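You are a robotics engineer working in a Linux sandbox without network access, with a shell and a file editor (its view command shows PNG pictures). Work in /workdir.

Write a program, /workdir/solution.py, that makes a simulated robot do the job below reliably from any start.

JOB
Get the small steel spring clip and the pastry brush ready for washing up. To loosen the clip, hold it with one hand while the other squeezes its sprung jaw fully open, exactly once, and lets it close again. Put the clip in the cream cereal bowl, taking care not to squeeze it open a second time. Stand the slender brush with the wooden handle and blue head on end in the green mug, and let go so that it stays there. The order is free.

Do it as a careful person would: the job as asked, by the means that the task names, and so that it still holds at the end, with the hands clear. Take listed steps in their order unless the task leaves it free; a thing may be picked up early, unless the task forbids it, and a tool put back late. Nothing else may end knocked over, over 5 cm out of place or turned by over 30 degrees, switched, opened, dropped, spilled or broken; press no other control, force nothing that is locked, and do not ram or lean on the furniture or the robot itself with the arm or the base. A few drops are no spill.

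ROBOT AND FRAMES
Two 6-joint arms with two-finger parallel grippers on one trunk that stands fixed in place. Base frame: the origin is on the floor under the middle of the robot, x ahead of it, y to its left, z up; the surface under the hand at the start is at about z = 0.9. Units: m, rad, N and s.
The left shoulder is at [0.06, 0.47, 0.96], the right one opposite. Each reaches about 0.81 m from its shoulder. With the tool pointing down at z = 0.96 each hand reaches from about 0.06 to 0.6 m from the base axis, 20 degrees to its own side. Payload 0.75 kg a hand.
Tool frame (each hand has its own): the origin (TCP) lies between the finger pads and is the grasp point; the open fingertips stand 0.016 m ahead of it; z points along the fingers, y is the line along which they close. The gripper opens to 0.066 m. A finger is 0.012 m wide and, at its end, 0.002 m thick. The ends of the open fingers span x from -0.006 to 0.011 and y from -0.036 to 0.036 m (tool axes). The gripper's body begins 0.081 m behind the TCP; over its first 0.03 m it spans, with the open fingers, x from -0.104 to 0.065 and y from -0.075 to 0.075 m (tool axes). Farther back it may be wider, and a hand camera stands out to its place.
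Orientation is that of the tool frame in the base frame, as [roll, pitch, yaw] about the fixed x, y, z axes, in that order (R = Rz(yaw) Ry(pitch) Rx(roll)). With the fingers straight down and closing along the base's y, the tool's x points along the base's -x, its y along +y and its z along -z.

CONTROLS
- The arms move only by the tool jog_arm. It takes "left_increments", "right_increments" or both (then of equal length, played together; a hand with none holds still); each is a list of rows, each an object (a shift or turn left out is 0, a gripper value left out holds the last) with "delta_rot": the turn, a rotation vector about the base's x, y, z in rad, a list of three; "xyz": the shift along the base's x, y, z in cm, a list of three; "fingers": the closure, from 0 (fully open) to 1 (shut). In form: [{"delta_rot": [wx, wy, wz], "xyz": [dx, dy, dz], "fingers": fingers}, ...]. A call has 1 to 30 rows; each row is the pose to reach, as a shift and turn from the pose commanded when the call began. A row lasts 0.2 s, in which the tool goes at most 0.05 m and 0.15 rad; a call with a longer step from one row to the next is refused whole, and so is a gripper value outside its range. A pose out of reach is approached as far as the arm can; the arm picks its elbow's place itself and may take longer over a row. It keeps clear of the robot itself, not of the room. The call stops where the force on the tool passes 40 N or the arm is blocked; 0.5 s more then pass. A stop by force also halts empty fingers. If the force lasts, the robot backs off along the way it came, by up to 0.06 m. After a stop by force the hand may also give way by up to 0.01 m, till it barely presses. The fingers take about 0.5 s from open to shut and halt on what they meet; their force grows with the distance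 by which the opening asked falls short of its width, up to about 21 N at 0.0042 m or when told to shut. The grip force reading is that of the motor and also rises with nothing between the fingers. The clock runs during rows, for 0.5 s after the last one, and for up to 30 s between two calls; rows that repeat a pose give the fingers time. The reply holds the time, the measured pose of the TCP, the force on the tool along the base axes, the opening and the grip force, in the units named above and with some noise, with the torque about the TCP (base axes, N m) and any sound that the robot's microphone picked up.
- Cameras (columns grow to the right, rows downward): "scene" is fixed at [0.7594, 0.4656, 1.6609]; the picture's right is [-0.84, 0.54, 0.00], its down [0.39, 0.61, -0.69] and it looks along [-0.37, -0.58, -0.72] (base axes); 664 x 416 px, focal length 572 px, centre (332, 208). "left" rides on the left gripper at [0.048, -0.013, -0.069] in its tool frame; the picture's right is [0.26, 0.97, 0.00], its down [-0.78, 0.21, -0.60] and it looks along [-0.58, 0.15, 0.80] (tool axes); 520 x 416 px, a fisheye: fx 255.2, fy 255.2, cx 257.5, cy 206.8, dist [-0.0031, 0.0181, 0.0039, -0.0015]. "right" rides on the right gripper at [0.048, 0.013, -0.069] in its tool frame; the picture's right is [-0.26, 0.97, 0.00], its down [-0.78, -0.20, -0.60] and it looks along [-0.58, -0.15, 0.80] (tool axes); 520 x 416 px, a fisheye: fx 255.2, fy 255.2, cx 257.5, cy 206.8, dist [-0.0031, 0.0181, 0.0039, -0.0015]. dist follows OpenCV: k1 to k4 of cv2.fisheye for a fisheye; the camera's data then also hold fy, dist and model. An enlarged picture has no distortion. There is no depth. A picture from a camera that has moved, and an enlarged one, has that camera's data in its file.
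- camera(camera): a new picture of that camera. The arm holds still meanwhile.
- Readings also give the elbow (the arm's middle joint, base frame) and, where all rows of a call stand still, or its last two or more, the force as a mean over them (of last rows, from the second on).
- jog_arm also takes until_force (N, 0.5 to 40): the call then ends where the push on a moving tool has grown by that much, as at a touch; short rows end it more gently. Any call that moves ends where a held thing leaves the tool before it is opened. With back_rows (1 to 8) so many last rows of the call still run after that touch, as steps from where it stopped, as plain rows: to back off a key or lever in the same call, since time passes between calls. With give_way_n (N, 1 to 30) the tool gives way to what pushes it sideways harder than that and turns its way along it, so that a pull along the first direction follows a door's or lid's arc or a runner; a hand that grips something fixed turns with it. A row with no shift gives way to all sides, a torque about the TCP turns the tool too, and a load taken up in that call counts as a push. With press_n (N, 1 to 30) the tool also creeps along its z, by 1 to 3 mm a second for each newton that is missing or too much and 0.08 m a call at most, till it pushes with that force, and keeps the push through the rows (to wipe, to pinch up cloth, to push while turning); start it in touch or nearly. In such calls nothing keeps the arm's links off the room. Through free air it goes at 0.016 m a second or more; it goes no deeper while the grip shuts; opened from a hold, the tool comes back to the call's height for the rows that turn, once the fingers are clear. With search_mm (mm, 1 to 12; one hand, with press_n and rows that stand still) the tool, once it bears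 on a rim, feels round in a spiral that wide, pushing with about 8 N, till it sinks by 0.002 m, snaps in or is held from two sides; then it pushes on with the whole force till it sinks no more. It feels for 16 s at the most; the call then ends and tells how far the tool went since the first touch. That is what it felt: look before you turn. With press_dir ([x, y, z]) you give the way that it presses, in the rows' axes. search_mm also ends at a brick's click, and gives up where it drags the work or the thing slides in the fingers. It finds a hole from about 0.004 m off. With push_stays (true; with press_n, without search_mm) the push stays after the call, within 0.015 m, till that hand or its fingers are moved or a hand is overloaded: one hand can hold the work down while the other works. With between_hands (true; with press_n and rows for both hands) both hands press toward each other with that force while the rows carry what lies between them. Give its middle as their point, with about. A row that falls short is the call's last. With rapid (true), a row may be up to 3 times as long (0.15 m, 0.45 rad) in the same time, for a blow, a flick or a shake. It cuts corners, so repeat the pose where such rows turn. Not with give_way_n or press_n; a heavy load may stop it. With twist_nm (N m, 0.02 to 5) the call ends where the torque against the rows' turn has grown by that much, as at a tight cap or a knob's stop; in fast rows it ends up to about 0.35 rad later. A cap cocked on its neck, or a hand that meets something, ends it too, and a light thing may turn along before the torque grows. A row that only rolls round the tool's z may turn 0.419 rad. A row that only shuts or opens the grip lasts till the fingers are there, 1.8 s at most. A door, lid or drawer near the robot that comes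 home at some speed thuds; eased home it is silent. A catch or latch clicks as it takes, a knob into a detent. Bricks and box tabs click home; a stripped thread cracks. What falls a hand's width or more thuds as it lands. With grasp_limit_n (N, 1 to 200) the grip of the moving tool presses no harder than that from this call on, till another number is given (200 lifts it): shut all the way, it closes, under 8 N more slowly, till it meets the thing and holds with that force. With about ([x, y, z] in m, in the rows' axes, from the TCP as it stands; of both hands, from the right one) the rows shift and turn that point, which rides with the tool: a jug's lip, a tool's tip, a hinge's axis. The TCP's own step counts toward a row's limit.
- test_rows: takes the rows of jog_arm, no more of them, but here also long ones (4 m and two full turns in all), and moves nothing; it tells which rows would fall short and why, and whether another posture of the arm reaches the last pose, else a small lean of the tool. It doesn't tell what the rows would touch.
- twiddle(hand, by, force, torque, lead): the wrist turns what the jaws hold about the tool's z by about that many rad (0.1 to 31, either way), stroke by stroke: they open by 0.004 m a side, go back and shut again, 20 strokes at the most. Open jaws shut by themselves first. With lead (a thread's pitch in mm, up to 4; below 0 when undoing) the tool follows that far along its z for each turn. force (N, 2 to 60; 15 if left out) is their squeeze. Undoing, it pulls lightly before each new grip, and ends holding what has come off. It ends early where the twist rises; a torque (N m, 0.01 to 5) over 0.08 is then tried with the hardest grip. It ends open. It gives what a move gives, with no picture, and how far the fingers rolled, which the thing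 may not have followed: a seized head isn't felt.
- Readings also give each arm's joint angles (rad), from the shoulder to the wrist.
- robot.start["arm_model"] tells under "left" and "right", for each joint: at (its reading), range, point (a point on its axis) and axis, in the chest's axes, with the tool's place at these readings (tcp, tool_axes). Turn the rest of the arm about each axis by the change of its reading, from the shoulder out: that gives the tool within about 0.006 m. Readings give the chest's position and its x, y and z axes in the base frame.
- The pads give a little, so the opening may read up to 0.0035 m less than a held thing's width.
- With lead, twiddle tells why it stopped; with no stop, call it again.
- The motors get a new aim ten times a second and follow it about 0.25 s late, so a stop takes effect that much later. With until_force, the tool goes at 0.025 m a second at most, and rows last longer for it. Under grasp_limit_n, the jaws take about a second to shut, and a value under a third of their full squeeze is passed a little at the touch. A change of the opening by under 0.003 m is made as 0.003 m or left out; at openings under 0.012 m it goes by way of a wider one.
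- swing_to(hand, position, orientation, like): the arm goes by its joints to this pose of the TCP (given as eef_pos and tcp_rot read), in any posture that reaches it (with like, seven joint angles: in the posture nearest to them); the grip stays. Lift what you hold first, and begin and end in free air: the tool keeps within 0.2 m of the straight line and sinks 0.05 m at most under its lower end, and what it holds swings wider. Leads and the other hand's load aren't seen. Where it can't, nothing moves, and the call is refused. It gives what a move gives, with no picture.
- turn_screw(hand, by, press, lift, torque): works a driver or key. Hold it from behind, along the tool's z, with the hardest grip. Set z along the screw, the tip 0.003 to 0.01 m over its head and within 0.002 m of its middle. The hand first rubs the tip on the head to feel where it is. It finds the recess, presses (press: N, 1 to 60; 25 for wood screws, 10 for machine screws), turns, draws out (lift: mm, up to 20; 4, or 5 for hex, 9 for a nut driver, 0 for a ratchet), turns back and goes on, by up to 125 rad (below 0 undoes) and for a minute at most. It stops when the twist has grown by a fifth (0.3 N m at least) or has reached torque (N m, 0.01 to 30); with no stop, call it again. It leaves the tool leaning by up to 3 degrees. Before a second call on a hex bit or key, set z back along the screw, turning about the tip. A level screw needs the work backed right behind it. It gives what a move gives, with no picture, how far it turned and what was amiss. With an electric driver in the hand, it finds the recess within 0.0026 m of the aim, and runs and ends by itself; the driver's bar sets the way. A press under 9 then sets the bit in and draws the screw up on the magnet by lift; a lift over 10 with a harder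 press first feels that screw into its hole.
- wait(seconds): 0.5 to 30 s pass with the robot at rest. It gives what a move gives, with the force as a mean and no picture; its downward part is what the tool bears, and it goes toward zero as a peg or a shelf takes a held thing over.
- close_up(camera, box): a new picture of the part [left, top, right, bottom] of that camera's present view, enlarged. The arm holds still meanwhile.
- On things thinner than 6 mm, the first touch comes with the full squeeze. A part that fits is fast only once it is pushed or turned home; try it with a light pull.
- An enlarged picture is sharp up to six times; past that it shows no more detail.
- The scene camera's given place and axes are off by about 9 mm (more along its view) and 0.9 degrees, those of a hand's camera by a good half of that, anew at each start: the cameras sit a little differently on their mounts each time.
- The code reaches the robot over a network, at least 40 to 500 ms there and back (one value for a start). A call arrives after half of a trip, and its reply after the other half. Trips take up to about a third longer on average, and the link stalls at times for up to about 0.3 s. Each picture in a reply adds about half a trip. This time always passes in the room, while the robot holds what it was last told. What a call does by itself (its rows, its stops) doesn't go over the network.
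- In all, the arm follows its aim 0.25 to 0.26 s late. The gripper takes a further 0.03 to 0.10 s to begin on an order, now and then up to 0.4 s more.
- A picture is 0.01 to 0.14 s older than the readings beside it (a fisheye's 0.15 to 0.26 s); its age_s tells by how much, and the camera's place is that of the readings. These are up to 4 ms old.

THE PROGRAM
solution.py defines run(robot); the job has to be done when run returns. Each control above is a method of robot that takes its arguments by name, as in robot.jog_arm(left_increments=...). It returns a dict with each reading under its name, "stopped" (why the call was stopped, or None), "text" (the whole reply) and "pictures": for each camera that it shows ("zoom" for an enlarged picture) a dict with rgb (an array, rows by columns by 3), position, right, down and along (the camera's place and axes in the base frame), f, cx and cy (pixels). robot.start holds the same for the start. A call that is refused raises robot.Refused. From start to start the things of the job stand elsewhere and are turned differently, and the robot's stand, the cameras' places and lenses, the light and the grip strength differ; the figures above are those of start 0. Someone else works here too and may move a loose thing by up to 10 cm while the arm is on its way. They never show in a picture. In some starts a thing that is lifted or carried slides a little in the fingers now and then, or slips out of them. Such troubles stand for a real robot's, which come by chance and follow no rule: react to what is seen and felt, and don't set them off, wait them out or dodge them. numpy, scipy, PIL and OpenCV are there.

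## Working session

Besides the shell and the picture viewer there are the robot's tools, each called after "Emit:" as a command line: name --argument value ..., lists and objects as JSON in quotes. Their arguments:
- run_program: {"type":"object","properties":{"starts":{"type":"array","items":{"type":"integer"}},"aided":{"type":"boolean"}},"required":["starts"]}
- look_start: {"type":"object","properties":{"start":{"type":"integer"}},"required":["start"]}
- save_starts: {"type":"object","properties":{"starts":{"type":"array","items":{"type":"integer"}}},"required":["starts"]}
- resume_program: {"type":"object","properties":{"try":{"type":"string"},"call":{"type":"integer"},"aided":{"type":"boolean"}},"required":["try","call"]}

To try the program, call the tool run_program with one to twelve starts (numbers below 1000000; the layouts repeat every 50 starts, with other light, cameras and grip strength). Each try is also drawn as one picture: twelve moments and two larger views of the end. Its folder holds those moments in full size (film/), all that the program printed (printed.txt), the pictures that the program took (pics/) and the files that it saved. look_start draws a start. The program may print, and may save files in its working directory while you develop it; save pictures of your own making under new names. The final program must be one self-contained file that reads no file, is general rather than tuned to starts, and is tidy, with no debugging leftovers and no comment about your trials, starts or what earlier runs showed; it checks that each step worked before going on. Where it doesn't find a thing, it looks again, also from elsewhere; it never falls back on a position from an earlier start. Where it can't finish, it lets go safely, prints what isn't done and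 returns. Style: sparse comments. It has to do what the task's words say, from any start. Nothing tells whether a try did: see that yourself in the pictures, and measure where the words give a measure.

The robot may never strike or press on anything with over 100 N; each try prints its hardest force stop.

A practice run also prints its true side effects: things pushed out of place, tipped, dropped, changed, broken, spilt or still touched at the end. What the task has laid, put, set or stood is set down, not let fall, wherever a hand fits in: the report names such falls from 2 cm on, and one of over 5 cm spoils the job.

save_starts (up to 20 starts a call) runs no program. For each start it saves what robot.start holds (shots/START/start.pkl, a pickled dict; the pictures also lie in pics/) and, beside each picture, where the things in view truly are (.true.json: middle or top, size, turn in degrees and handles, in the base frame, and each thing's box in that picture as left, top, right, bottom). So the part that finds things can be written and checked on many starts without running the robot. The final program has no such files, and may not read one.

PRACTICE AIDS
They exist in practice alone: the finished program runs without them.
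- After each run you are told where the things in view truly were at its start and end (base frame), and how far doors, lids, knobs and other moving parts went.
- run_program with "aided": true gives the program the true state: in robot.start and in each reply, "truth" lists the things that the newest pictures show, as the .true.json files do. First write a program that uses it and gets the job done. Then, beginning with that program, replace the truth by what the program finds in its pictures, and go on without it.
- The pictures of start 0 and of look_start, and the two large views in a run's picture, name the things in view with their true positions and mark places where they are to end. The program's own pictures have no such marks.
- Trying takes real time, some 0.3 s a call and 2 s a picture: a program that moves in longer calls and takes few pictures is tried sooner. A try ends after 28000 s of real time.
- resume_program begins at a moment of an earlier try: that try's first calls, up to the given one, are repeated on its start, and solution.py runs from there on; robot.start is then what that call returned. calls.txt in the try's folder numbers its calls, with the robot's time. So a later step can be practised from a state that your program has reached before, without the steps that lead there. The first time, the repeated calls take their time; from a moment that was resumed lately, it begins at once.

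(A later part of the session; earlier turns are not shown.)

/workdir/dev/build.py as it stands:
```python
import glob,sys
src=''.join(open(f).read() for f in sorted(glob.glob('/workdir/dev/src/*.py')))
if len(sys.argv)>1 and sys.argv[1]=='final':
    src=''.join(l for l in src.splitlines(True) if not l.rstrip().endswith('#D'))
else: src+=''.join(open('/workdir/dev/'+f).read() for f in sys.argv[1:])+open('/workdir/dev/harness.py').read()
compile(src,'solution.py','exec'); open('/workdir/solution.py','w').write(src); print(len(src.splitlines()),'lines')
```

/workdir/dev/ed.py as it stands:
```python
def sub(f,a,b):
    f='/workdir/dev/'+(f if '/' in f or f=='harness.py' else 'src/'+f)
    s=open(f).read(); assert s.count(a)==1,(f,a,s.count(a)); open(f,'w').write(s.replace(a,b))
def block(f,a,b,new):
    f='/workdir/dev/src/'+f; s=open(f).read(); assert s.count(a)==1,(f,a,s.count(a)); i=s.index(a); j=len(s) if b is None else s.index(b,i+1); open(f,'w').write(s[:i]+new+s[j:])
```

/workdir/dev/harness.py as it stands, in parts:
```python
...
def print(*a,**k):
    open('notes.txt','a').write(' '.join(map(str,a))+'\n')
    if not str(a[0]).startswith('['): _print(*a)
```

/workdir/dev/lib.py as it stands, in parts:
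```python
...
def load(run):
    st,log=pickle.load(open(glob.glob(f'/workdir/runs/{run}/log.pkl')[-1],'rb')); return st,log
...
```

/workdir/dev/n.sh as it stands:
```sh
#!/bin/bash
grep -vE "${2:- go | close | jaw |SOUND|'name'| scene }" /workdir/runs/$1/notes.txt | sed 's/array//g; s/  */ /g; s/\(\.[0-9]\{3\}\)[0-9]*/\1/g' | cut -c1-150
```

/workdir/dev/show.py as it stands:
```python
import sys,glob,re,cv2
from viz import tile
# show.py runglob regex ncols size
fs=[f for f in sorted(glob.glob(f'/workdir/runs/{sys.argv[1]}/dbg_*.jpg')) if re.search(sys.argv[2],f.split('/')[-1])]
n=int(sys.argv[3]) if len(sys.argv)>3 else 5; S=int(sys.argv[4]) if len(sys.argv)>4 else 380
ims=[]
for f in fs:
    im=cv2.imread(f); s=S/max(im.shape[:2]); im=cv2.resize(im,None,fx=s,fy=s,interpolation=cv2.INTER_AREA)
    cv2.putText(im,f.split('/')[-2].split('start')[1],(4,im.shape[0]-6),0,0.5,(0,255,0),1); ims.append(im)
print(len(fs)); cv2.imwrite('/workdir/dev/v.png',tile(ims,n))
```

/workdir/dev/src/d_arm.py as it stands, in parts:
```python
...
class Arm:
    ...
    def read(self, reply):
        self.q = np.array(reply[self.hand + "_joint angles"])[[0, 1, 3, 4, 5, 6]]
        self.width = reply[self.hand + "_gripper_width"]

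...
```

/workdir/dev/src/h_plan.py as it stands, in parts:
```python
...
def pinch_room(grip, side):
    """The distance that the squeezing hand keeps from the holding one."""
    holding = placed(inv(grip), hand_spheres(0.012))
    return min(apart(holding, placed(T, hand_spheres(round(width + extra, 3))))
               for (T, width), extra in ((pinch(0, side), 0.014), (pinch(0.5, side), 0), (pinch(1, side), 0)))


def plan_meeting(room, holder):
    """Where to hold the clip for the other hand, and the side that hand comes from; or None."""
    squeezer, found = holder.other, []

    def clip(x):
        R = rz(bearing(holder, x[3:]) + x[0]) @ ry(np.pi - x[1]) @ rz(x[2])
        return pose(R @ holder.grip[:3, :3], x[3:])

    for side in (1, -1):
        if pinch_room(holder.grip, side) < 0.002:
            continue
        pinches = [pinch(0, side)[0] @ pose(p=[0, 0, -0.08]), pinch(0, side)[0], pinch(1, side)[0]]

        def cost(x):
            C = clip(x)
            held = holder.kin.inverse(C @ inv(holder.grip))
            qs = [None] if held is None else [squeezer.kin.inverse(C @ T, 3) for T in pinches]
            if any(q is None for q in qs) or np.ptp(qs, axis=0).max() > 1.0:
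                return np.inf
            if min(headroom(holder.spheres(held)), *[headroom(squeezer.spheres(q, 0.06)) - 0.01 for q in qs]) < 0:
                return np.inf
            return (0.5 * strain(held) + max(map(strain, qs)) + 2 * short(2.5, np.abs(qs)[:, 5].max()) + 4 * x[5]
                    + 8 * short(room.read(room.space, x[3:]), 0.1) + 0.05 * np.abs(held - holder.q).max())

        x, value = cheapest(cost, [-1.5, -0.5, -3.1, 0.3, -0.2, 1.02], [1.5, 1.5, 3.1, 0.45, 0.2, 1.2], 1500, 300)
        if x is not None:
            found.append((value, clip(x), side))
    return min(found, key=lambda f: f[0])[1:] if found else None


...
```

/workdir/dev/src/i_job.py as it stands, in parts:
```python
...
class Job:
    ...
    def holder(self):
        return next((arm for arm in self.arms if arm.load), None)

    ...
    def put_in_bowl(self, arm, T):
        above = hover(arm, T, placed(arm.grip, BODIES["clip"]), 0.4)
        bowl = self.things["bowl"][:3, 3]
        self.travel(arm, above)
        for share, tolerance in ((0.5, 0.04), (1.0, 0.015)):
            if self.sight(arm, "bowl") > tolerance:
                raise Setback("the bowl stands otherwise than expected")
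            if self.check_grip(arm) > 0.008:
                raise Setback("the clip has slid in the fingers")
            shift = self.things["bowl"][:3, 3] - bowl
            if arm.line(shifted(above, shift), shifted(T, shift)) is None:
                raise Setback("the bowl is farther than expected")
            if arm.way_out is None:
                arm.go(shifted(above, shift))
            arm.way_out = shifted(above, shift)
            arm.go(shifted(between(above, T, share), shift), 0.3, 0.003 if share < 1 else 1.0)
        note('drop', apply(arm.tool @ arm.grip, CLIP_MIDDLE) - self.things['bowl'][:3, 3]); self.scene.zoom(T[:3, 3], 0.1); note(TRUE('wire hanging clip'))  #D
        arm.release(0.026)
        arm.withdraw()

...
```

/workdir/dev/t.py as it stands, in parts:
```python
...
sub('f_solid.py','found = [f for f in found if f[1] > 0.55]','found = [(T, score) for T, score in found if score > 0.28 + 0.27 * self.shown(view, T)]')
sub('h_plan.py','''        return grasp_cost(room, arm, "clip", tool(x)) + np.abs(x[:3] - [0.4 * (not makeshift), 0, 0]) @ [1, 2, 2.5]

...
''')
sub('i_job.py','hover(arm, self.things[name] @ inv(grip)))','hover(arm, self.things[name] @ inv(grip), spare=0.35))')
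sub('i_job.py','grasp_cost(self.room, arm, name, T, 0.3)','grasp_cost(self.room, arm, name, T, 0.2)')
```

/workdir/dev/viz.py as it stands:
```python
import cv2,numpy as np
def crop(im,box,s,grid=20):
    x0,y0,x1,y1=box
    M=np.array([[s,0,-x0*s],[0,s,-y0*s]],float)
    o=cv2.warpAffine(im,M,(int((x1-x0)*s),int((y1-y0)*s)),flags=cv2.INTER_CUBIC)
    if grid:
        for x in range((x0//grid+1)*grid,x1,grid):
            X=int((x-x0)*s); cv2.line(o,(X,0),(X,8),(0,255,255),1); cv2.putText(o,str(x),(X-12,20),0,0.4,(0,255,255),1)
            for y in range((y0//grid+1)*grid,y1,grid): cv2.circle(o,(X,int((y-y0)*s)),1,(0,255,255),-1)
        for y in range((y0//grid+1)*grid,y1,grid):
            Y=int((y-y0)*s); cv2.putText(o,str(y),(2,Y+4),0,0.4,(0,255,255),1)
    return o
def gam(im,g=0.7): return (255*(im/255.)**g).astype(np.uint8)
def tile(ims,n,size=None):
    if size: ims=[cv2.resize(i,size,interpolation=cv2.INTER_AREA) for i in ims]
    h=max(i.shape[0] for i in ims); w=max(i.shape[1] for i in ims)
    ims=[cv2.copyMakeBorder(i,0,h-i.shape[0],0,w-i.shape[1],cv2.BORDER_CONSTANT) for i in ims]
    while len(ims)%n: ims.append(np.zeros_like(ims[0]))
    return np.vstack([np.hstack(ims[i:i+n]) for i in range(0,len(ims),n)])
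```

```bash
cd /workdir/dev; python - <<'E'
import pickle,glob,numpy as np,re
for d in sorted(glob.glob('/workdir/runs/019*')):
    s,L=pickle.load(open(d+'/log.pkl','rb'))
    l=[x for x in open(d+'/notes.txt') if 'FELL' in x][0]; c=int(l[1:].split()[0])
    g=lambda i:[(t['centre'],t['tilt']) for t in L[i-1][2].get('truth') or [] if t['name']=='wire hanging clip']
    print(d[-11:],l.split()[3],g(c-3),g(c-2),g(c-1),g(c))
E
./n.sh 019_start80 | sed -n '14,62p'; ./n.sh 019_start87 | sed -n '14,62p'
```

```text
019_start52 1 [([0.277, 0.173, 1.027], 68)] [([0.345, 0.069, 0.907], 88)] [([0.345, 0.069, 0.907], 88)] [([0.345, 0.069, 0.907], 88)]
019_start58 3 [([0.381, 0.037, 1.041], 79)] [([0.119, 0.377, 0.211], 33)] [([0.012, 0.711, 0.007], 88)] [([0.012, 0.711, 0.007], 88)]
019_start71 2 [([0.386, 0.04, 1.083], 65)] [([0.337, 0.11, 0.907], 93)] [([0.336, 0.109, 0.907], 93)] [([0.336, 0.109, 0.907], 93)]
019_start78 1 [([0.403, 0.239, 1.026], 69)] [([0.403, 0.239, 0.906], 68)] [([0.403, 0.239, 0.906], 68)] [([0.403, 0.239, 0.906], 68)]
019_start80 2 [([0.282, 0.121, 1.059], 75)] [([0.37, 0.039, 0.914], 82)] [([0.37, 0.039, 0.914], 82)] [([0.37, 0.039, 0.914], 82)]
019_start85 3 [([0.371, 0.065, 1.038], 57)] [([0.324, 0.174, 0.907], 88)] [([0.324, 0.174, 0.907], 88)] [([0.324, 0.174, 0.907], 88)]
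019_start87 3 [([0.416, 0.01, 1.048], 85)] [([0.359, 0.039, 0.906], 68)] [([0.359, 0.039, 0.906], 68)] [([0.359, 0.039, 0.906], 68)]
019_start88 2 [([0.361, 0.138, 1.048], 62)] [([0.302, 0.106, 0.907], 87)] [([0.302, 0.103, 0.907], 88)] [([0.302, 0.103, 0.907], 88)]
[12 25s] update clip [15.973 4.363 7.834] [ 1.161 -0.03 -1.479]
[16 34s] update clip [ 1.213 0.042 -2.149] [ 0.303 1.63 -0.651]
[18 38s] update clip [ 0.547 -0.025 0.431] [-0.293 2.437 -0.232]
[23 48s] closed 0.011
[25 52s] grip 0.514 0.011 [ 4.405 -0.075 3.998] [ 0.144 -22.141 0.691]
Setback: the clip has left the left hand.
[35 88s] survey None {'bowl': ([0.621, 0.081, 0.9 ]), 'mug': ([ 0.529, -0.143, 0.9 ]), 'brush': ([0.326, 0.017, 0.903])} None
[36 88s] spot 0.348 1.0 0 [0.538 0.641 0.895]
[37 88s] spot 0.398 0.210 0 [0.371 0.059 0.902]
[38 88s] spot 0.330 0.631 0 [0.36 0.385 0.895]
[39 88s] spot 0.364 1.0 0 [0.203 0.566 0.903]
[40 88s] take clip False left inf
[40 88s] take clip True left 1.685
[45 114s] update clip [22.765 2.054 15.757] [-8.762 0.369 -0.425]
[49 123s] update clip [ -2.677 1.927 -13.287] [ 1.603 3.574 -1.851]
[51 127s] update clip [-2.397 1.495 -6.294] [ 6.788 3.45 -1.743]
[54 134s] closed 0.009
[56 138s] grip 0.033 0.009 [10.009 -1.097 16.887] [ -8.617 -122.831 122.936]
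[59 152s] grip 0.104 0.009 [10.009 -1.097 16.887] [ -8.617 -122.831 122.936]
[59 152s] room 1 0.004
Setback: the right hand does not see the clip.
[63 170s] grip 0.102 0.009 [10.009 -1.097 16.887] [ -8.617 -122.831 122.936]
[66 185s] grip 0.113 0.009 [10.009 -1.097 16.887] [ -8.617 -122.831 122.936]
[66 185s] room 1 0.004
[69 197s] meet 0.399 [17.403 42.494 4.028] [-0.496 -0.613 0.493]
Setback: the hands touch each other.
[76 216s] grip 0.091 0.009 [10.009 -1.097 16.887] [ -8.617 -122.831 122.936]
[78 228s] grip 0.142 0.009 [10.009 -1.097 16.887] [ -8.617 -122.831 122.936]
[78 228s] room 1 0.004
Setback: the right hand does not see the clip.
[83 246s] grip 0.129 0.009 [10.009 -1.097 16.887] [ -8.617 -122.831 122.936]
[85 254s] grip 0.099 0.009 [10.009 -1.097 16.887] [ -8.617 -122.831 122.936]
[85 254s] room 1 0.004
Setback: the right hand does not see the clip.
[89 270s] grip 0.059 0.009 [10.009 -1.097 16.887] [ -8.617 -122.831 122.936]
[91 280s] grip 0.150 0.008 [10.009 -1.097 16.887] [ -8.617 -122.831 122.936]
[91 280s] room 1 0.004
[93 290s] meet 0.309 [16.838 37.604 3.231] [0.619 1.427 0.906]
[97 299s] meet 0.419 [ -7.676 -13.09 -1.252] [-0.316 0.154 1.276]
[99 303s] meet 0.429 [1.986 5.24 2.8 ] [-0.622 2.532 1.143]
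[110 323s] full 0.016
[119 345s] grip 0.175 0.008 [10.009 -1.097 16.887] [ -8.617 -122.831 122.936]
[122 363s] update bowl [13.599 0.057 -0.724] [-0.061 0.009 -0.011]
[123 363s] grip 0.030 0.008 [10.009 -1.097 16.887] [ -8.617 -122.831 122.936]
[126 373s] update bowl [-0.306 -1.117 -2.267] [-0.522 -0.402 -0.132]
[127 373s] grip 0.039 0.008 [10.009 -1.097 16.887] [ -8.617 -122.831 122.936]
[128 381s] drop [-0. -0.001 0.034]
[134 393s] update bowl [-5.163 -4.549 -5.958] [ 0.948 -1.062 -0.364]
[135 393s] take brush False right 1.772
[16 30s] spot 0.469 0.0 0 [0.414 0.174 0.901]
[16 30s] take clip False left 0.295
[19 39s] update clip [-0.98 -2.588 2.652] [1.659 1.902 0.101]
[23 48s] update clip [2.327 0.133 2.656] [0.088 1.249 0.477]
[26 54s] update clip [ 0.734 -0.297 0.098] [ 0.831 0.208 -0.145]
[31 64s] closed 0.012
[33 68s] grip 0.565 0.012 [4.639 0.034 6.474] [ 0.602 -17.14 0.859]
[35 78s] grip 0.537 0.012 [4.751 0.057 6.354] [ 1.242 -17.622 1.288]
[35 78s] room -1 0.010
[37 87s] meet 0.495 [ 2.552 4.257 -8.552] [ 1.423 0.244 -1.174]
[41 94s] meet 0.545 [-0.057 1.345 -0.271] [ 0.97 -0.202 -1.111]
[44 101s] meet 0.570 [ 1.163 -2.997 0.299] [ 0.07 -0.578 -2.232]
[56 122s] full 0.014
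Setback: the clip has left the left hand.
[76 176s] update bowl [-1.55 -8.394 5.265] [-0.894 0.314 0.652]
[79 182s] update bowl [-2.882 -0.44 0.646] [-0.771 0.45 -0.702]
[82 188s] update bowl [ 5.104 1.925 -1.809] [-0.045 0.926 -0.243]
[84 188s] survey None {'bowl': ([0.564, 0.156, 0.9 ]), 'mug': ([ 0.54 , -0.027, 0.9 ]), 'brush': ([0.305, 0.02 , 0.901])} None
[85 188s] spot 0.466 0.368 0 [0.38 0.019 0.9 ]
[85 188s] take clip False left 0.854
[89 204s] update clip [-12.018 4.773 10.587] [-0.054 2.136 1.774]
[94 215s] update clip [ 2.924 1.013 -2.262] [2.974 1.677 0.094]
[97 221s] update clip [ 1.431 -0.916 -1.166] [-2.735 4.341 1.31 ]
[102 231s] closed 0.011
[105 237s] grip 0.522 0.011 [ 5.713 -0.235 5.102] [ -2.131 -25.15 -2.844]
[109 261s] update bowl [0.287 9.527 3.575] [-0.567 1.674 -0.75 ]
[110 261s] grip 0.525 0.011 [ 5.766 -0.508 4.896] [ -3.039 -26.078 -3.589]
[114 272s] update bowl [ 0.594 -0.351 0.147] [-0.896 1.126 -0.161]
[115 272s] grip 0.504 0.011 [ 5.654 -0.494 5.308] [ -3.885 -27.141 -3.888]
[116 280s] drop [0.002 0.001 0.053]
[122 293s] update bowl [1.253 4.913 2.63 ] [-0.749 1.094 0.074]
[123 293s] take brush False right 0.273
[128 311s] update brush [ -5.058 -84.793 11.367] [-0.864 -0.597 8.431]
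Setback: the brush lies otherwise than expected.
[128 311s] take brush False right 0.832
[131 319s] update brush [-0.88 -2.649 -4.206] [0.227 0.202 0.05 ]
[135 328s] update brush [-5.667 5.527 8.75 ] [0.506 0.395 0.399]
[137 330s] update brush [ 1.785 -1.036 -4.127] [-0.084 -0.12 0.378]
[142 339s] closed 0.015
[144 343s] bgrip 0.634 (([ 6.048, -0.155, 14.183]), ([ 1.256, -22.838, -0.195]))
[153 376s] take brush False right 0.169
[157 385s] update brush [-8.074 3.201 8.098] [-0.096 -0.004 -2.503]
[161 392s] update brush [ 0.721 1.873 -3.439] [0.156 0.072 0.91 ]
[163 395s] update brush [-0.834 3.766 -5.335] [1.009 0.479 0.243]
[166 400s] closed 0.015
[168 404s] bgrip 0.863 (([-2.686, 0.143, -1.127]), ([ 0.398, -0.07 , -0.035]))
[172 417s] update mug [ 3.092 3.344 -1.015] [0.282 2.214 2.995]
[174 417s] watch [ 9.317 -3.371 135.702] [-0.986 -2.11 1.609] ('TRUE tip', ([ 4.144, -5.146, 136.74 ]), 78, [1.035, 1.24])
[178 423s] update mug [12.223 2.477 0.822] [0.155 1.88 1.024]
```

```bash
cd /workdir/dev; python show.py '019_start80' '(meet|held)' 6 300
```

```text
21
```

View /workdir/dev/v.png

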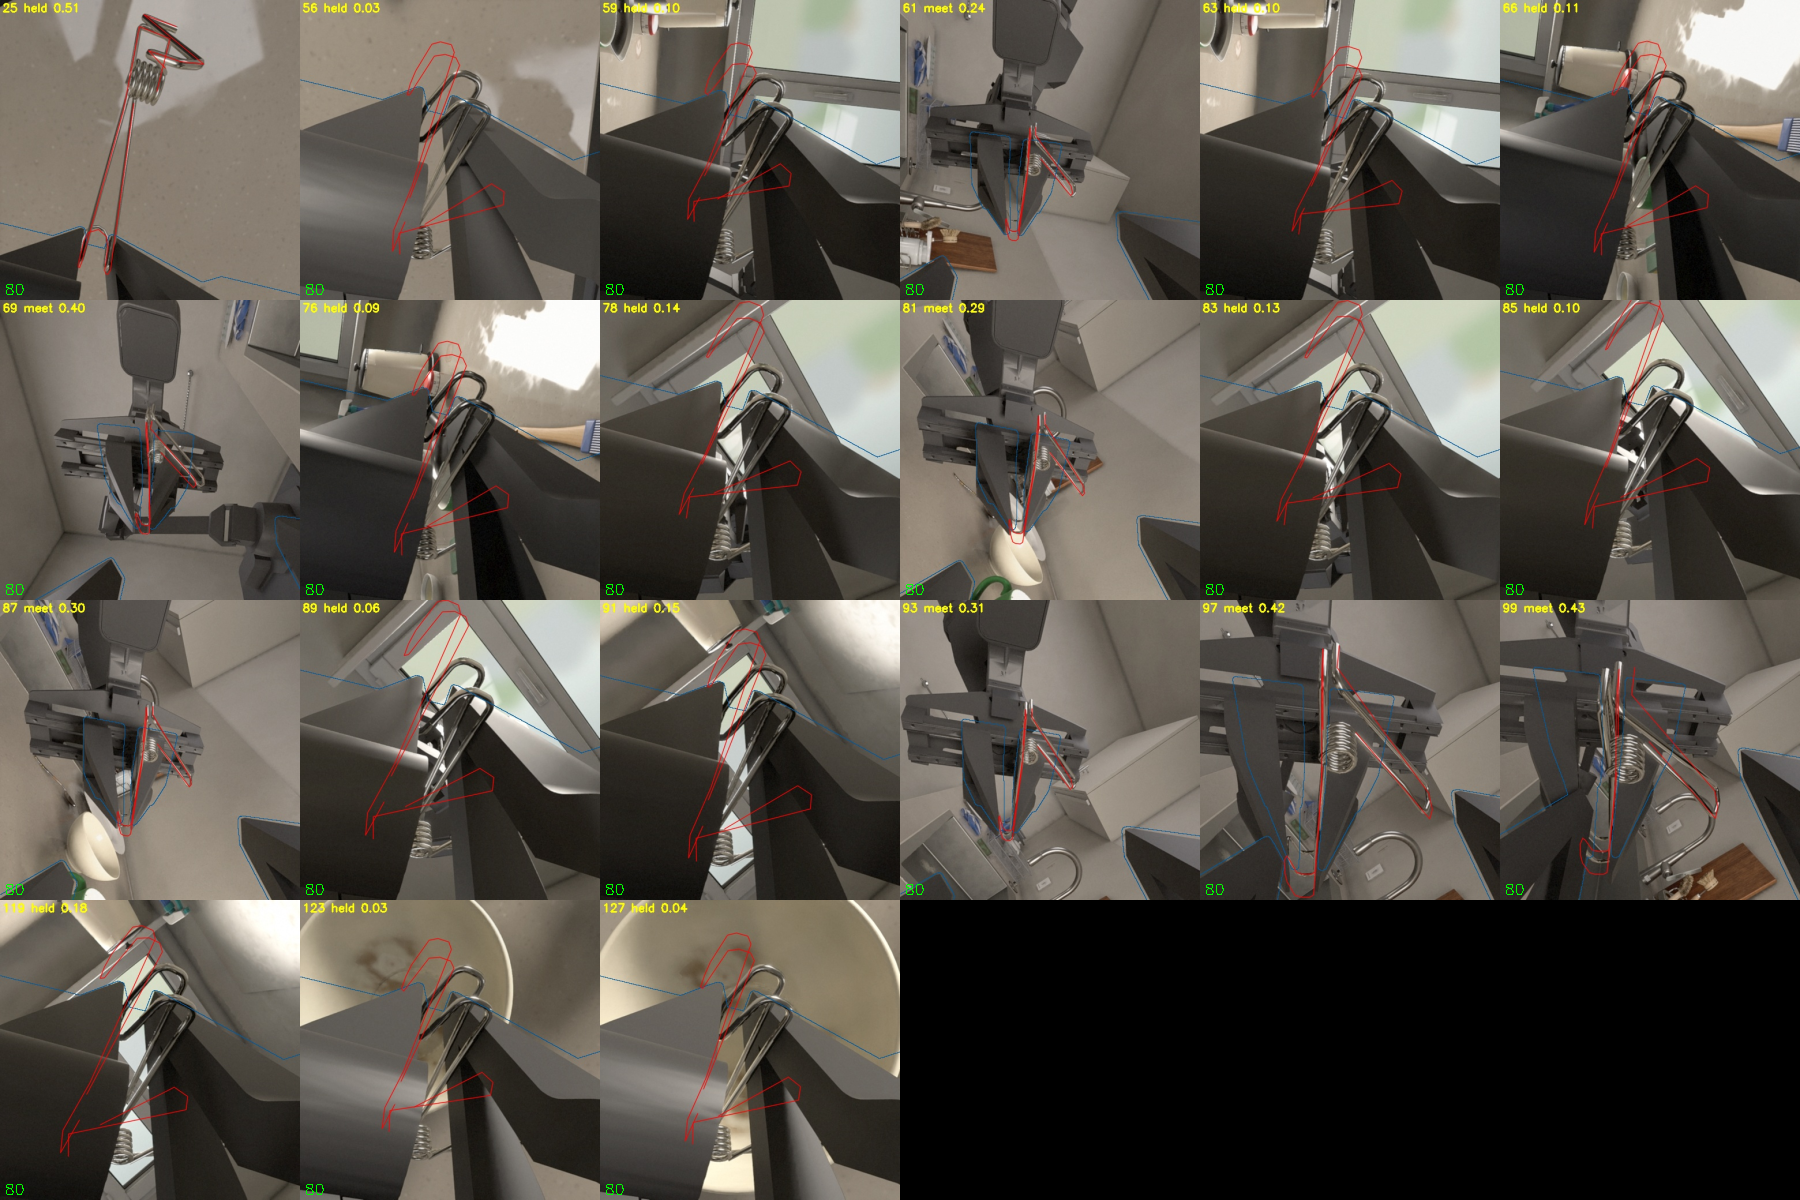

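```bash
cd /workdir/dev; cat > dr.py <<'E'
import pickle,glob,numpy as np,re,sys
for d in sorted(glob.glob('/workdir/runs/'+sys.argv[1])):
    s,L=pickle.load(open(d+'/log.pkl','rb')); N=open(d+'/notes.txt').read().splitlines()
    for i,l in enumerate(N):
        if ' drop ' not in l: continue
        c=int(l[1:].split()[0]); h=N[i-1].split()[3]
        g=lambda i,n='wire hanging clip':([(t['centre'],t.get('foot_top_z'),t['yaw']) for t in L[i-1][2].get('truth') or [] if t['name']==n] or [[[0]*3,[0,0],0]])[0]
        b='used cereal bowl'; gr=[x for x in N[:i] if ' grip ' in x][-1].split('[')[-1]
        print(d[-11:],h[0],l.split('drop')[1],'go',np.array(N[i-1].split('[')[2][:-1].split(),float).round(),'z',g(c+1)[0][2],g(c+1)[1][0],'>',g(c+4)[0][2],'bowl',(1e3*np.subtract(g(c+4,b)[0],g(c-3,b)[0]))[:2].round(),g(c,b)[2]-g(c-3,b)[2],g(c+4,b)[2]-g(c-3,b)[2],np.array(gr[:-1].split(),float).round(),np.round(L[c-1][2][h+'_tcp_rot'],1))
E
python dr.py '01[489]*'
```

```text
014_start11 l  [-0.001 -0.     0.043] go [-1. -2.  3.] z 0.936 0.895 > 0.92 bowl [0. 0.] 0.0 0.0 [ 4. -4.  4.] [3.  0.2 1.3]
014_start12 l  [-0.007 -0.002  0.042] go [-4. -2. -3.] z 0.942 0.902 > 0.923 bowl [0. 0.] 0.0 0.0 [ -1. -21.   0.] [-2.5  0.3 -2.4]
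014_start16 l  [0.001 0.008 0.046] go [-1. -1. -1.] z 0.951 0.911 > 0.941 bowl [0. 0.] 0.0 0.0 [ -3. -18.  -2.] [2.3 0.6 1.3]
014_start17 l  [0.001 0.004 0.041] go [-1.  2.  1.] z 0.935 0.894 > 0.919 bowl [0. 0.] 0.0 0.0 [  3. -21.   2.] [ 2.9 -0.   0.7]
014_start18 l  [ 0.004 -0.003  0.039] go [ 1. -1.  2.] z 0.935 0.891 > 0.924 bowl [0. 0.] 0.0 -1.0 [ -3. -25.  -1.] [2.8 0.  0.7]
014_start20 l  [ 0.008 -0.002  0.042] go [-2. -1. -4.] z 0.942 0.901 > 0.941 bowl [0. 0.] 0.0 -1.0 [  4. -30.   5.] [2.5 0.3 1.3]
014_start23 l  [0.002 0.    0.037] go [-1.  0. -8.] z 0.942 0.903 > 0.929 bowl [-1.  0.] 0.0 -1.0 [ -0. -39.   1.] [2.4 0.4 1. ]
014_start24 l  [0.001 0.002 0.037] go [-1.  1.  0.] z 0.933 0.893 > 0.919 bowl [0. 0.] 0.0 0.0 [  0. -21.   1.] [ 3.  -0.1  0. ]
014_start31 l  [-0.001  0.002  0.044] go [-3.  1.  1.] z 0.97 0.93 > 0.924 bowl [0. 0.] 0.0 0.0 [  1. -20.  -5.] [-2.7  0.3 -2.8]
/014_start5 l  [0.002 0.001 0.039] go [ 2.  2. -0.] z 0.936 0.895 > 0.919 bowl [0. 0.] 0.0 0.0 [ -5. -14.  -2.] [-2.8  0.2 -2. ]
/014_start6 l  [-0.007  0.002  0.046] go [ 1.  2. -3.] z 0.946 0.905 > 0.924 bowl [0. 1.] 0.0 0.0 [-12.  -3.   1.] [-2.4  0.5 -2.7]
/014_start9 l  [0.002 0.    0.04 ] go [-0.  1. -1.] z 0.94 0.899 > 0.928 bowl [1. 0.] 0.0 1.0 [ -2. -29.  -0.] [-2.5  0.3 -2.2]
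018_start46 l  [-0.003 -0.001  0.046] go [-3. -2.  2.] z 0.944 0.902 > 0.924 bowl [0. 0.] 0.0 0.0 [  1. -23.   1.] [-2.5  0.3 -2.6]
018_start48 l  [-0.002 -0.     0.047] go [-1.  1.  3.] z 0.945 0.904 > 0.924 bowl [0. 0.] 0.0 0.0 [  1. -25.   1.] [-2.5  0.2 -2.2]
018_start49 l  [0.    0.    0.044] go [-0.  1. -0.] z 0.949 0.909 > 0.924 bowl [0. 0.] 0.0 0.0 [  1. -23.   2.] [-2.5  0.3 -2.6]
018_start50 l  [ 0.002 -0.     0.049] go [1. 0. 4.] z 0.948 0.909 > 0.941 bowl [1. 0.] 0.0 1.0 [  1. -24.   1.] [-2.4  0.5 -2.8]
018_start51 l  [-0.017  0.014  0.045] go [ 0.  2. -5.] z 0.95 0.907 > 0.923 bowl [0. 0.] 0.0 0.0 [  0. -11.   1.] [-2.4  0.8 -3. ]
018_start53 l  [0.001 0.001 0.035] go [-0.  1. -1.] z 0.928 0.888 > 0.919 bowl [2. 1.] 0.0 4.0 [ 1. -9.  1.] [-2.8  0.1 -2.2]
018_start60 l  [-0.002 -0.003  0.039] go [-1. -0. -2.] z 0.94 0.897 > 0.923 bowl [0. 1.] 0.0 1.0 [  0. -13.  -0.] [-2.4  0.3 -2.5]
018_start69 l  [-0.005  0.009  0.04 ] go [-0.  2. -3.] z 0.939 0.895 > 0.923 bowl [0. 0.] 0.0 0.0 [  3. -25.   3.] [2.7 0.1 1.2]
018_start75 l  [-0.004 -0.002  0.057] go [-1.  2. 10.] z 0.959 0.919 > 0.925 bowl [0. 0.] 0.0 0.0 [  5. -34.   7.] [-2.4  0.1 -1.9]
018_start84 l  [-0.002  0.001  0.043] go [-2.  1.  0.] z 0.939 0.896 > 0.925 bowl [ 0. -2.] 0.0 -4.0 [ -2. -27.   1.] [2.7 0.1 1. ]
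018_start92 l  [-0.001  0.002  0.044] go [-1.  2. -2.] z 0.951 0.912 > 0.928 bowl [0. 0.] 0.0 0.0 [ -2. -35.  -1.] [2.3 0.4 1.5]
018_start95 l  [-0.012  0.016  0.049] go [-1.  1. -2.] z 0.956 0.914 > 0.93 bowl [0. 0.] 0.0 0.0 [  0. -21.   1.] [2.3 0.8 1.8]
019_start52 l  [-0.009 -0.001  0.036] go [-3. -2. -5.] z 0.944 0.91 > 0.929 bowl [-1. -1.] 0.0 -1.0 [-89. -13. -19.] [2.5 0.4 1.5]
019_start71 l  [-0.    -0.001  0.044] go [-0. -1.  6.] z 0.949 0.916 > 0.929 bowl [0. 0.] 0.0 0.0 [87.  1. 27.] [-2.5  0.2 -2.6]
019_start78 l  [-0.004  0.007  0.043] go [ 0.  1. -3.] z 0.943 0.903 > 0.935 bowl [0. 0.] 0.0 0.0 [ -4. -24.  -3.] [2.4 0.3 1.7]
019_start80 l  [-0.    -0.001  0.034] go [ 0. -1. -2.] z 0.958 0.921 > 0.941 bowl [0. 0.] 0.0 0.0 [  -9. -123.  123.] [-2.6 -0.5 -1.5]
019_start85 l  [-0.007  0.006  0.039] go [-1. -0.  1.] z 0.946 0.912 > 0.925 bowl [0. 0.] 0.0 0.0 [-83. -11. -25.] [2.4 0.3 1.3]
019_start87 l  [0.002 0.001 0.053] go [ 1.  1. 16.] z 0.949 0.909 > 0.919 bowl [0. 0.] 0.0 0.0 [ -4. -27.  -4.] [-3.1 -0.1 -1. ]
019_start88 l  [-0.003 -0.001  0.034] go [-1. -1. -1.] z 0.941 0.91 > 0.927 bowl [0. 0.] 0.0 0.0 [-86.  -8. -22.] [2.7 0.2 1.4]
```

```bash
cd /workdir/dev; cat > /tmp/e1.py <<'E'
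from ed import *
sub('i_job.py','0.3, 0.003 if share < 1 else 1.0)','0.3, 0.005 * share, 2)')
sub('h_plan.py','''        if pinch_room(holder.grip, side) < 0.002:
''','''        if pinch_room(holder.grip, side) < 0.002 or holder.grip[0, 0] > 0:  # cramped, or hidden from the holding hand
''')
E
PYTHONPATH=. python /tmp/e1.py; for s in 52 71 80 88; do ./n.sh 019_start$s | sed -n '/take brush/,$p' | grep -v "update brush"; done; grep -h -A6 " first " ../runs/019_start5*/notes.txt | cut -c1-150
```

```text
[114 283s] take brush False right -0.073
Setback: the brush is not where it was.
[126 319s] survey None {'bowl': ([0.629, 0.067, 0.9 ]), 'mug': ([ 0.547, -0.129, 0.9 ]), 'brush': ([0.502, 0.024, 0.902])} None
[126 319s] take brush False right 0.714
[142 351s] closed 0.016
[143 353s] STOPPED stopped in row 6 (right hand): the held thing left the tool; the commanded pose is now the measured one
Setback: the brush has left the right hand.
[150 379s] survey None {'bowl': ([0.629, 0.067, 0.9 ]), 'mug': ([ 0.547, -0.129, 0.9 ]), 'brush': ([0.5 , 0.025, 0.902])} None
[150 379s] take brush False right 0.685
[169 422s] closed 0.015
[171 426s] bgrip 0.805 (([0.784, 0.659, 2.972]), ([-1.412, -6.711, -1.404]))
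[176 443s] update mug [ -5.625 -11.372 -8.949] [ 0.627 1.247 -1.027]
[178 443s] watch [ 17.421 23.646 137.862] [-2.324 4.257 -0.133] ('TRUE tip', ([ 19.447, 20.819, 139.461]), 85, [1.038, 1.245])
[184 452s] update mug [ 6.171 7.903 -12.428] [ 0.45 1.318 -0.37 ]
[186 452s] watch [ 2.828 -2.864 117.342] [-0.41 -0.127 0.833] ('TRUE tip', ([ 0.12 , -3.809, 117.123]), 83, [1.015, 1.223])
[192 462s] low ('TRUE tip', ([-7.88 , -5.809, 15.123]), 83, [0.914, 1.121])
[193 462s] update mug [0.165 0.589 0.252] [ 0.317 1.373 -0.534]
[198 473s] stood 0.675 [ 1.176 -37.472 29.471] [-0.309 -0.426 -0.85 ] ('TRUE tip', ([-11.999, -6.116, 11.096]), 65, [0.907, 1.099])
[200 473s] stood 0.983 [ 21.179 -49.336 1.101] [-0.47 -0.109 -0.876] ('TRUE tip', ([-11.999, -6.116, 11.096]), 65, [0.907, 1.099])
Done.
[201 482s] cpu 108.348
[115 292s] take brush False right -0.068
Setback: the brush lies otherwise than expected.
[120 310s] take brush False right 0.042
[133 335s] closed 0.015
[135 339s] bgrip 0.824 (([4.498, 0.982, 2.694]), ([-0.051, -6.61 , -1.682]))
[139 353s] update mug [-58.113 -7.208 -10.619] [ 0.332 0.952 -0.481]
Setback: the mug stands otherwise than expected.
[140 353s] bgrip 0.860 (([-4.848, -0.834, 1.427]), ([-0.774, 0.145, 0.211]))
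[145 370s] update mug [-3.396 0.676 -4.419] [1.426 1.007 2.54 ]
[147 370s] watch [ 3.702 -22.446 144.358] [ 8.375 -2.079 -0.456] ('TRUE tip', ([ 2.225, -22.363, 146.5 ]), 75, [1.045, 1.247])
[150 374s] update mug [ 5.135 -19.474 0.904] [1.65 0.842 2.002]
[152 374s] watch [ 0.411 -1.472 119.439] [ 1.776 -0.389 -0.747] ('TRUE tip', ([ -0.158, -5.447, 120.056]), 78, [1.018, 1.222])
[156 382s] low ('TRUE tip', ([ 3.769, -8.819, 20.606]), 78, [0.918, 1.123])
[157 382s] update mug [0.04 1.393 1.746] [ 1.475 0.906 -0.236]
[163 392s] stood 0.946 [ 14.202 -53.447 8.672] [-0.298 -0.452 -0.841] ('TRUE tip', ([-15.595, -18.473, 11.293]), 59, [0.906, 1.089])
[166 398s] stood 0.981 [ 58.724 -61.164 8.461] [-0.08 -0.543 -0.836] ('TRUE tip', ([-15.595, -18.473, 11.293]), 59, [0.906, 1.089])
Done.
[167 404s] cpu 107.749
[135 393s] take brush False right 1.772
[150 429s] closed 0.015
[152 433s] bgrip 0.724 (([-6.303, 0.444, 0.352]), ([-0.228, -9.153, -2.949]))
[156 448s] update mug [ -9.583 -10.506 -17.558] [ 0.468 -0.417 -0.326]
[158 448s] watch [ -6.726 -24.698 127.177] [13.421 -7.687 -4.857] ('TRUE tip', ([ -6.926, -15.778, 134.923]), 68, [1.032, 1.228])
[163 456s] update mug [ -1.156 -27.867 -29.308] [ 0.393 -0.36 -0.474]
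[165 456s] watch [ 0.54 19.673 126.881] [ 4.31 1.704 -1.9 ] ('TRUE tip', ([ -0.848, 12.186, 127.105]), 76, [1.023, 1.228])
[169 461s] update mug [ -0.293 -15.653 -18.915] [ 0.057 -0.484 0.259]
[171 461s] watch [ -0.125 0.391 116.392] [-1.132 -0.826 0.919] ('TRUE tip', ([ 2.923, -7.767, 118.314]), 74, [1.014, 1.218])
[176 469s] low ('TRUE tip', ([-1.773, -6.281, 17.797]), 75, [0.913, 1.118])
[177 469s] update mug [ 0.443 -1.892 -1.676] [ 0.73 -0.265 0.147]
[182 481s] stood 0.926 [ -6.521 -10.558 36.815] [-0.178 -0.17 -0.969] ('TRUE tip', ([-14.569, -18.44 , 9.645]), 58, [0.906, 1.088])
[184 481s] stood 0.997 [ 58.732 -121.257 -5.434] [-0.209 -0.534 -0.82 ] ('TRUE tip', ([-14.569, -18.44 , 9.645]), 58, [0.906, 1.088])
[187 489s] stood 0.985 [ 44.201 -59.367 -6.956] [-0.577 -0.207 -0.79 ] ('TRUE tip', ([-14.569, -18.44 , 9.645]), 58, [0.906, 1.088])
Done.
[188 496s] cpu 141.463
[104 284s] take brush False right 0.076
[119 326s] closed 0.015
[121 331s] bgrip 0.725 (([-1.027, 0.799, 1.395]), ([-1.063, -4.559, -0.474]))
[125 345s] update mug [ 5.616 -9.302 -5.398] [ 0.326 0.208 -0.194]
[127 345s] watch [ 0.697 8.463 121.599] [-1.591 0.948 -0.149] ('TRUE tip', ([ -0.901, 2.219, 123.005]), 76, [1.02, 1.223])
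[131 352s] update mug [ 0.211 -2.188 -5.232] [0.846 0.46 0.543]
[133 352s] watch [ 0.721 -1.259 117.053] [-1.748 -0.444 0.398] ('TRUE tip', ([ -1.995, -3.176, 118.568]), 76, [1.016, 1.22])
[138 361s] low ('TRUE tip', ([-8.466, 1.22 , 13.391]), 77, [0.912, 1.115])
[139 361s] update mug [-0.278 0.58 0.794] [0.794 0.478 0.153]
[144 373s] stood 0.238 [ 5.948 -5.702 4.995] [-0.508 -0.099 -0.856] ('TRUE tip', ([-14.909, -18.406, 9.645]), 58, [0.906, 1.088])
[146 373s] stood 0.837 [ 12.7 -54.281 1.027] [-0.455 -0.297 -0.84 ] ('TRUE tip', ([-14.909, -18.406, 9.645]), 58, [0.906, 1.088])
[149 382s] stood 0.998 [ 71.965 -65.188 1.073] [-0.056 -0.544 -0.837] ('TRUE tip', ([-14.909, -18.406, 9.645]), 58, [0.906, 1.088])
Done.
[150 389s] cpu 97.197
[7 17s] first [[ -2.263 -20.925  -0.   ]
 [ -8.194 -21.181   0.   ]
 [ -0.267  -1.773   0.   ]
 [ -0.031  13.212  -0.   ]
 [ 13.818   3.42   -0.   ]
 [ -0.104  -1.161  -0.   ]
 [ -0.171  -1.257  -0.   ]
--
[7 16s] first [[ 37.847  36.853   0.   ]
 [ 14.9    21.833   0.   ]
 [  9.224  18.114  -0.   ]
 [-12.532   8.602  -0.   ]
 [  1.091   6.462   0.   ]
 [ 11.199  -8.267  -0.   ]
 [  7.246   9.391   0.   ]
```

```bash
cd /workdir/dev; python build.py final; python -m pyflakes ../solution.py 2>&1 | head; python -m flake8 --version 2>&1 | head -1; awk 'length>120{print FILENAME":"FNR": "length": "$0}' src/*.py | grep -v '#D$' | cut -c1-190; python - <<'E'
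import ast,re
s=open('/workdir/solution.py').read(); t=ast.parse(s)
for f in ast.walk(t):
    if isinstance(f,ast.FunctionDef):
        st={n.id for n in ast.walk(f) if isinstance(n,ast.Name) and isinstance(n.ctx,ast.Store)}|{a.arg for a in f.args.args}
        ld={n.id for n in ast.walk(f) if isinstance(n,ast.Name) and isinstance(n.ctx,ast.Load)}
        if st-ld-{'_','self'}: print(f.name,st-ld-{'_','self'})
names=[f.name for f in ast.walk(t) if isinstance(f,(ast.FunctionDef,ast.ClassDef))]+re.findall(r'\b[A-Z_]{3,}\b',s)+re.findall(r'self\.(\w+)',s)
print([n for n in set(names) if len(re.findall(r'\b'+n+r'\b',s))<2])
E
```

```text
1869 lines
python3.13: No module named pyflakes
python3.13: No module named flake8
src/e_clip.py:75: 122:     score = 0.5 * values[usable].mean() + 0.4 * np.nanmin(each + [coil + 0.15]) + 0.1 * np.nan_to_num(coil, nan=min(each))
src/e_clip.py:107: 121:     spread = [cv2.GaussianBlur(cv2.dilate(m, disc), (0, 0), 0.6 * r) for m in (maps - 0.6 * np.roll(maps, 4, 0)).clip(0)]
src/e_clip.py:109: 121:     return np.pad(spread[:, 1:-1, 1:-1], ((0, 0), (1, 1), (1, 1))), cv2.GaussianBlur(maps.mean(0), (0, 0), 0.002 * scale)
src/f_solid.py:50: 124:     points = np.r_[points, [-0.0015, 0, 0] - facing[0] * row, [-0.0595, 0, 0] + row[1:-1:2], [-0.1975, 0, 0] + 0.0085 * cap]
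src/f_solid.py:85: 121:             values[tints == WOOD] = values[tints == WOOD].clip(max=np.median(np.quantile(values[tints == WOOD], 0.8, 1)))
src/f_solid.py:121: 122:         places = np.concatenate([peaks(cv2.GaussianBlur((cue * seen).mean(0), (0, 0), 1.0), 9, 0.15)[:5] for cue in cues])
src/f_solid.py:141: 122:             if self.tint == CREAM and score > 0.58 and jump is not None and jump < 0.125:  # no like thing fits that close
src/f_solid.py:147: 121:     "bowl": Solid(bowl_outline, CREAM, [0, 0, 0.062], (0.064, 0.088), ring(0.075, 0.06, np.arange(8) * np.pi / 4), 0.72),
src/h_plan.py:47: 123:     needed = np.min([[0.025, 0.06, 0.04, 0.0, 0.02], margins(arm.q), margins(goal)], 0) - [0.004, 0.005, 0.004, 0.01, 0.02]
src/h_plan.py:68: 123:         return through(F @ rot(np.arccos(sight[2]) * unit(np.cross(sight, UP))), arm.mount[:3, 3], target - x[3] * F[:, 2])
src/h_plan.py:81: 124:     x, _ = cheapest(cost, [-1.3, max(0.15, dip - 0.7), -3, 0.8 * distance, -1], [1.3, dip + 0.4, 3, 1.8 * distance, 1], 500)
src/h_plan.py:138: 122:                  + 2 * short(max(abs(upward[1]), upward[2]), 0.3)  # so that it lies down instead of standing on its lever
src/h_plan.py:140: 124:                  + 600 * short(room.clearance(clip, ["clip"]), 0.004) + 600 * short(room.clearance(parts, ["clip"]), 0.007))
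src/i_job.py:385: 123:         hide_fingers(view, through(arm.tool[:3, :3], apply(arm.grip, GRIPS["brush"]), apply(T, GRIPS["brush"])), arm.width)
src/i_job.py:455: 125:         hide(view, apply(mug, np.concatenate([ring(r, z, np.arange(0, 6.2, 0.4)) for r, z in ((0.055, -0.05), MUG[-1])])), 0)
src/i_job.py:512: 121:         missing = [text for text, done in (("squeezing the clip", self.squeezed), ("the clip in the bowl", self.in_bowl),
squeeze {'score'}
close_mug {'score'}
opened {'T', 'score'}
['BORDER_CONSTANT', 'MORPH_GRADIENT', 'MORPH_ELLIPSE']
```

```bash
cd /workdir/dev; wc -l src/*.py; awk 'length>120 {print FILENAME": "FNR": "$0}' src/*.py | grep -v '#D$'; cat build.py
```

```text
  167 src/a_kin.py
  132 src/b_view.py
  101 src/c_hand.py
  234 src/d_arm.py
  207 src/e_clip.py
  160 src/f_solid.py
  105 src/g_room.py
  272 src/h_plan.py
  518 src/i_job.py
 1896 total
src/e_clip.py: 75:     score = 0.5 * values[usable].mean() + 0.4 * np.nanmin(each + [coil + 0.15]) + 0.1 * np.nan_to_num(coil, nan=min(each))
src/e_clip.py: 107:     spread = [cv2.GaussianBlur(cv2.dilate(m, disc), (0, 0), 0.6 * r) for m in (maps - 0.6 * np.roll(maps, 4, 0)).clip(0)]
src/e_clip.py: 109:     return np.pad(spread[:, 1:-1, 1:-1], ((0, 0), (1, 1), (1, 1))), cv2.GaussianBlur(maps.mean(0), (0, 0), 0.002 * scale)
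src/f_solid.py: 50:     points = np.r_[points, [-0.0015, 0, 0] - facing[0] * row, [-0.0595, 0, 0] + row[1:-1:2], [-0.1975, 0, 0] + 0.0085 * cap]
src/f_solid.py: 85:             values[tints == WOOD] = values[tints == WOOD].clip(max=np.median(np.quantile(values[tints == WOOD], 0.8, 1)))
src/f_solid.py: 121:         places = np.concatenate([peaks(cv2.GaussianBlur((cue * seen).mean(0), (0, 0), 1.0), 9, 0.15)[:5] for cue in cues])
src/f_solid.py: 141:             if self.tint == CREAM and score > 0.58 and jump is not None and jump < 0.125:  # no like thing fits that close
src/f_solid.py: 147:     "bowl": Solid(bowl_outline, CREAM, [0, 0, 0.062], (0.064, 0.088), ring(0.075, 0.06, np.arange(8) * np.pi / 4), 0.72),
src/h_plan.py: 47:     needed = np.min([[0.025, 0.06, 0.04, 0.0, 0.02], margins(arm.q), margins(goal)], 0) - [0.004, 0.005, 0.004, 0.01, 0.02]
src/h_plan.py: 68:         return through(F @ rot(np.arccos(sight[2]) * unit(np.cross(sight, UP))), arm.mount[:3, 3], target - x[3] * F[:, 2])
src/h_plan.py: 81:     x, _ = cheapest(cost, [-1.3, max(0.15, dip - 0.7), -3, 0.8 * distance, -1], [1.3, dip + 0.4, 3, 1.8 * distance, 1], 500)
src/h_plan.py: 138:                  + 2 * short(max(abs(upward[1]), upward[2]), 0.3)  # so that it lies down instead of standing on its lever
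src/h_plan.py: 140:                  + 600 * short(room.clearance(clip, ["clip"]), 0.004) + 600 * short(room.clearance(parts, ["clip"]), 0.007))
src/i_job.py: 385:         hide_fingers(view, through(arm.tool[:3, :3], apply(arm.grip, GRIPS["brush"]), apply(T, GRIPS["brush"])), arm.width)
src/i_job.py: 455:         hide(view, apply(mug, np.concatenate([ring(r, z, np.arange(0, 6.2, 0.4)) for r, z in ((0.055, -0.05), MUG[-1])])), 0)
src/i_job.py: 512:         missing = [text for text, done in (("squeezing the clip", self.squeezed), ("the clip in the bowl", self.in_bowl),
import glob,sys
src=''.join(open(f).read() for f in sorted(glob.glob('/workdir/dev/src/*.py')))
if len(sys.argv)>1 and sys.argv[1]=='final':
    src=''.join(l for l in src.splitlines(True) if not l.rstrip().endswith('#D'))
else: src+=''.join(open('/workdir/dev/'+f).read() for f in sys.argv[1:])+open('/workdir/dev/harness.py').read()
compile(src,'solution.py','exec'); open('/workdir/solution.py','w').write(src); print(len(src.splitlines()),'lines')
```

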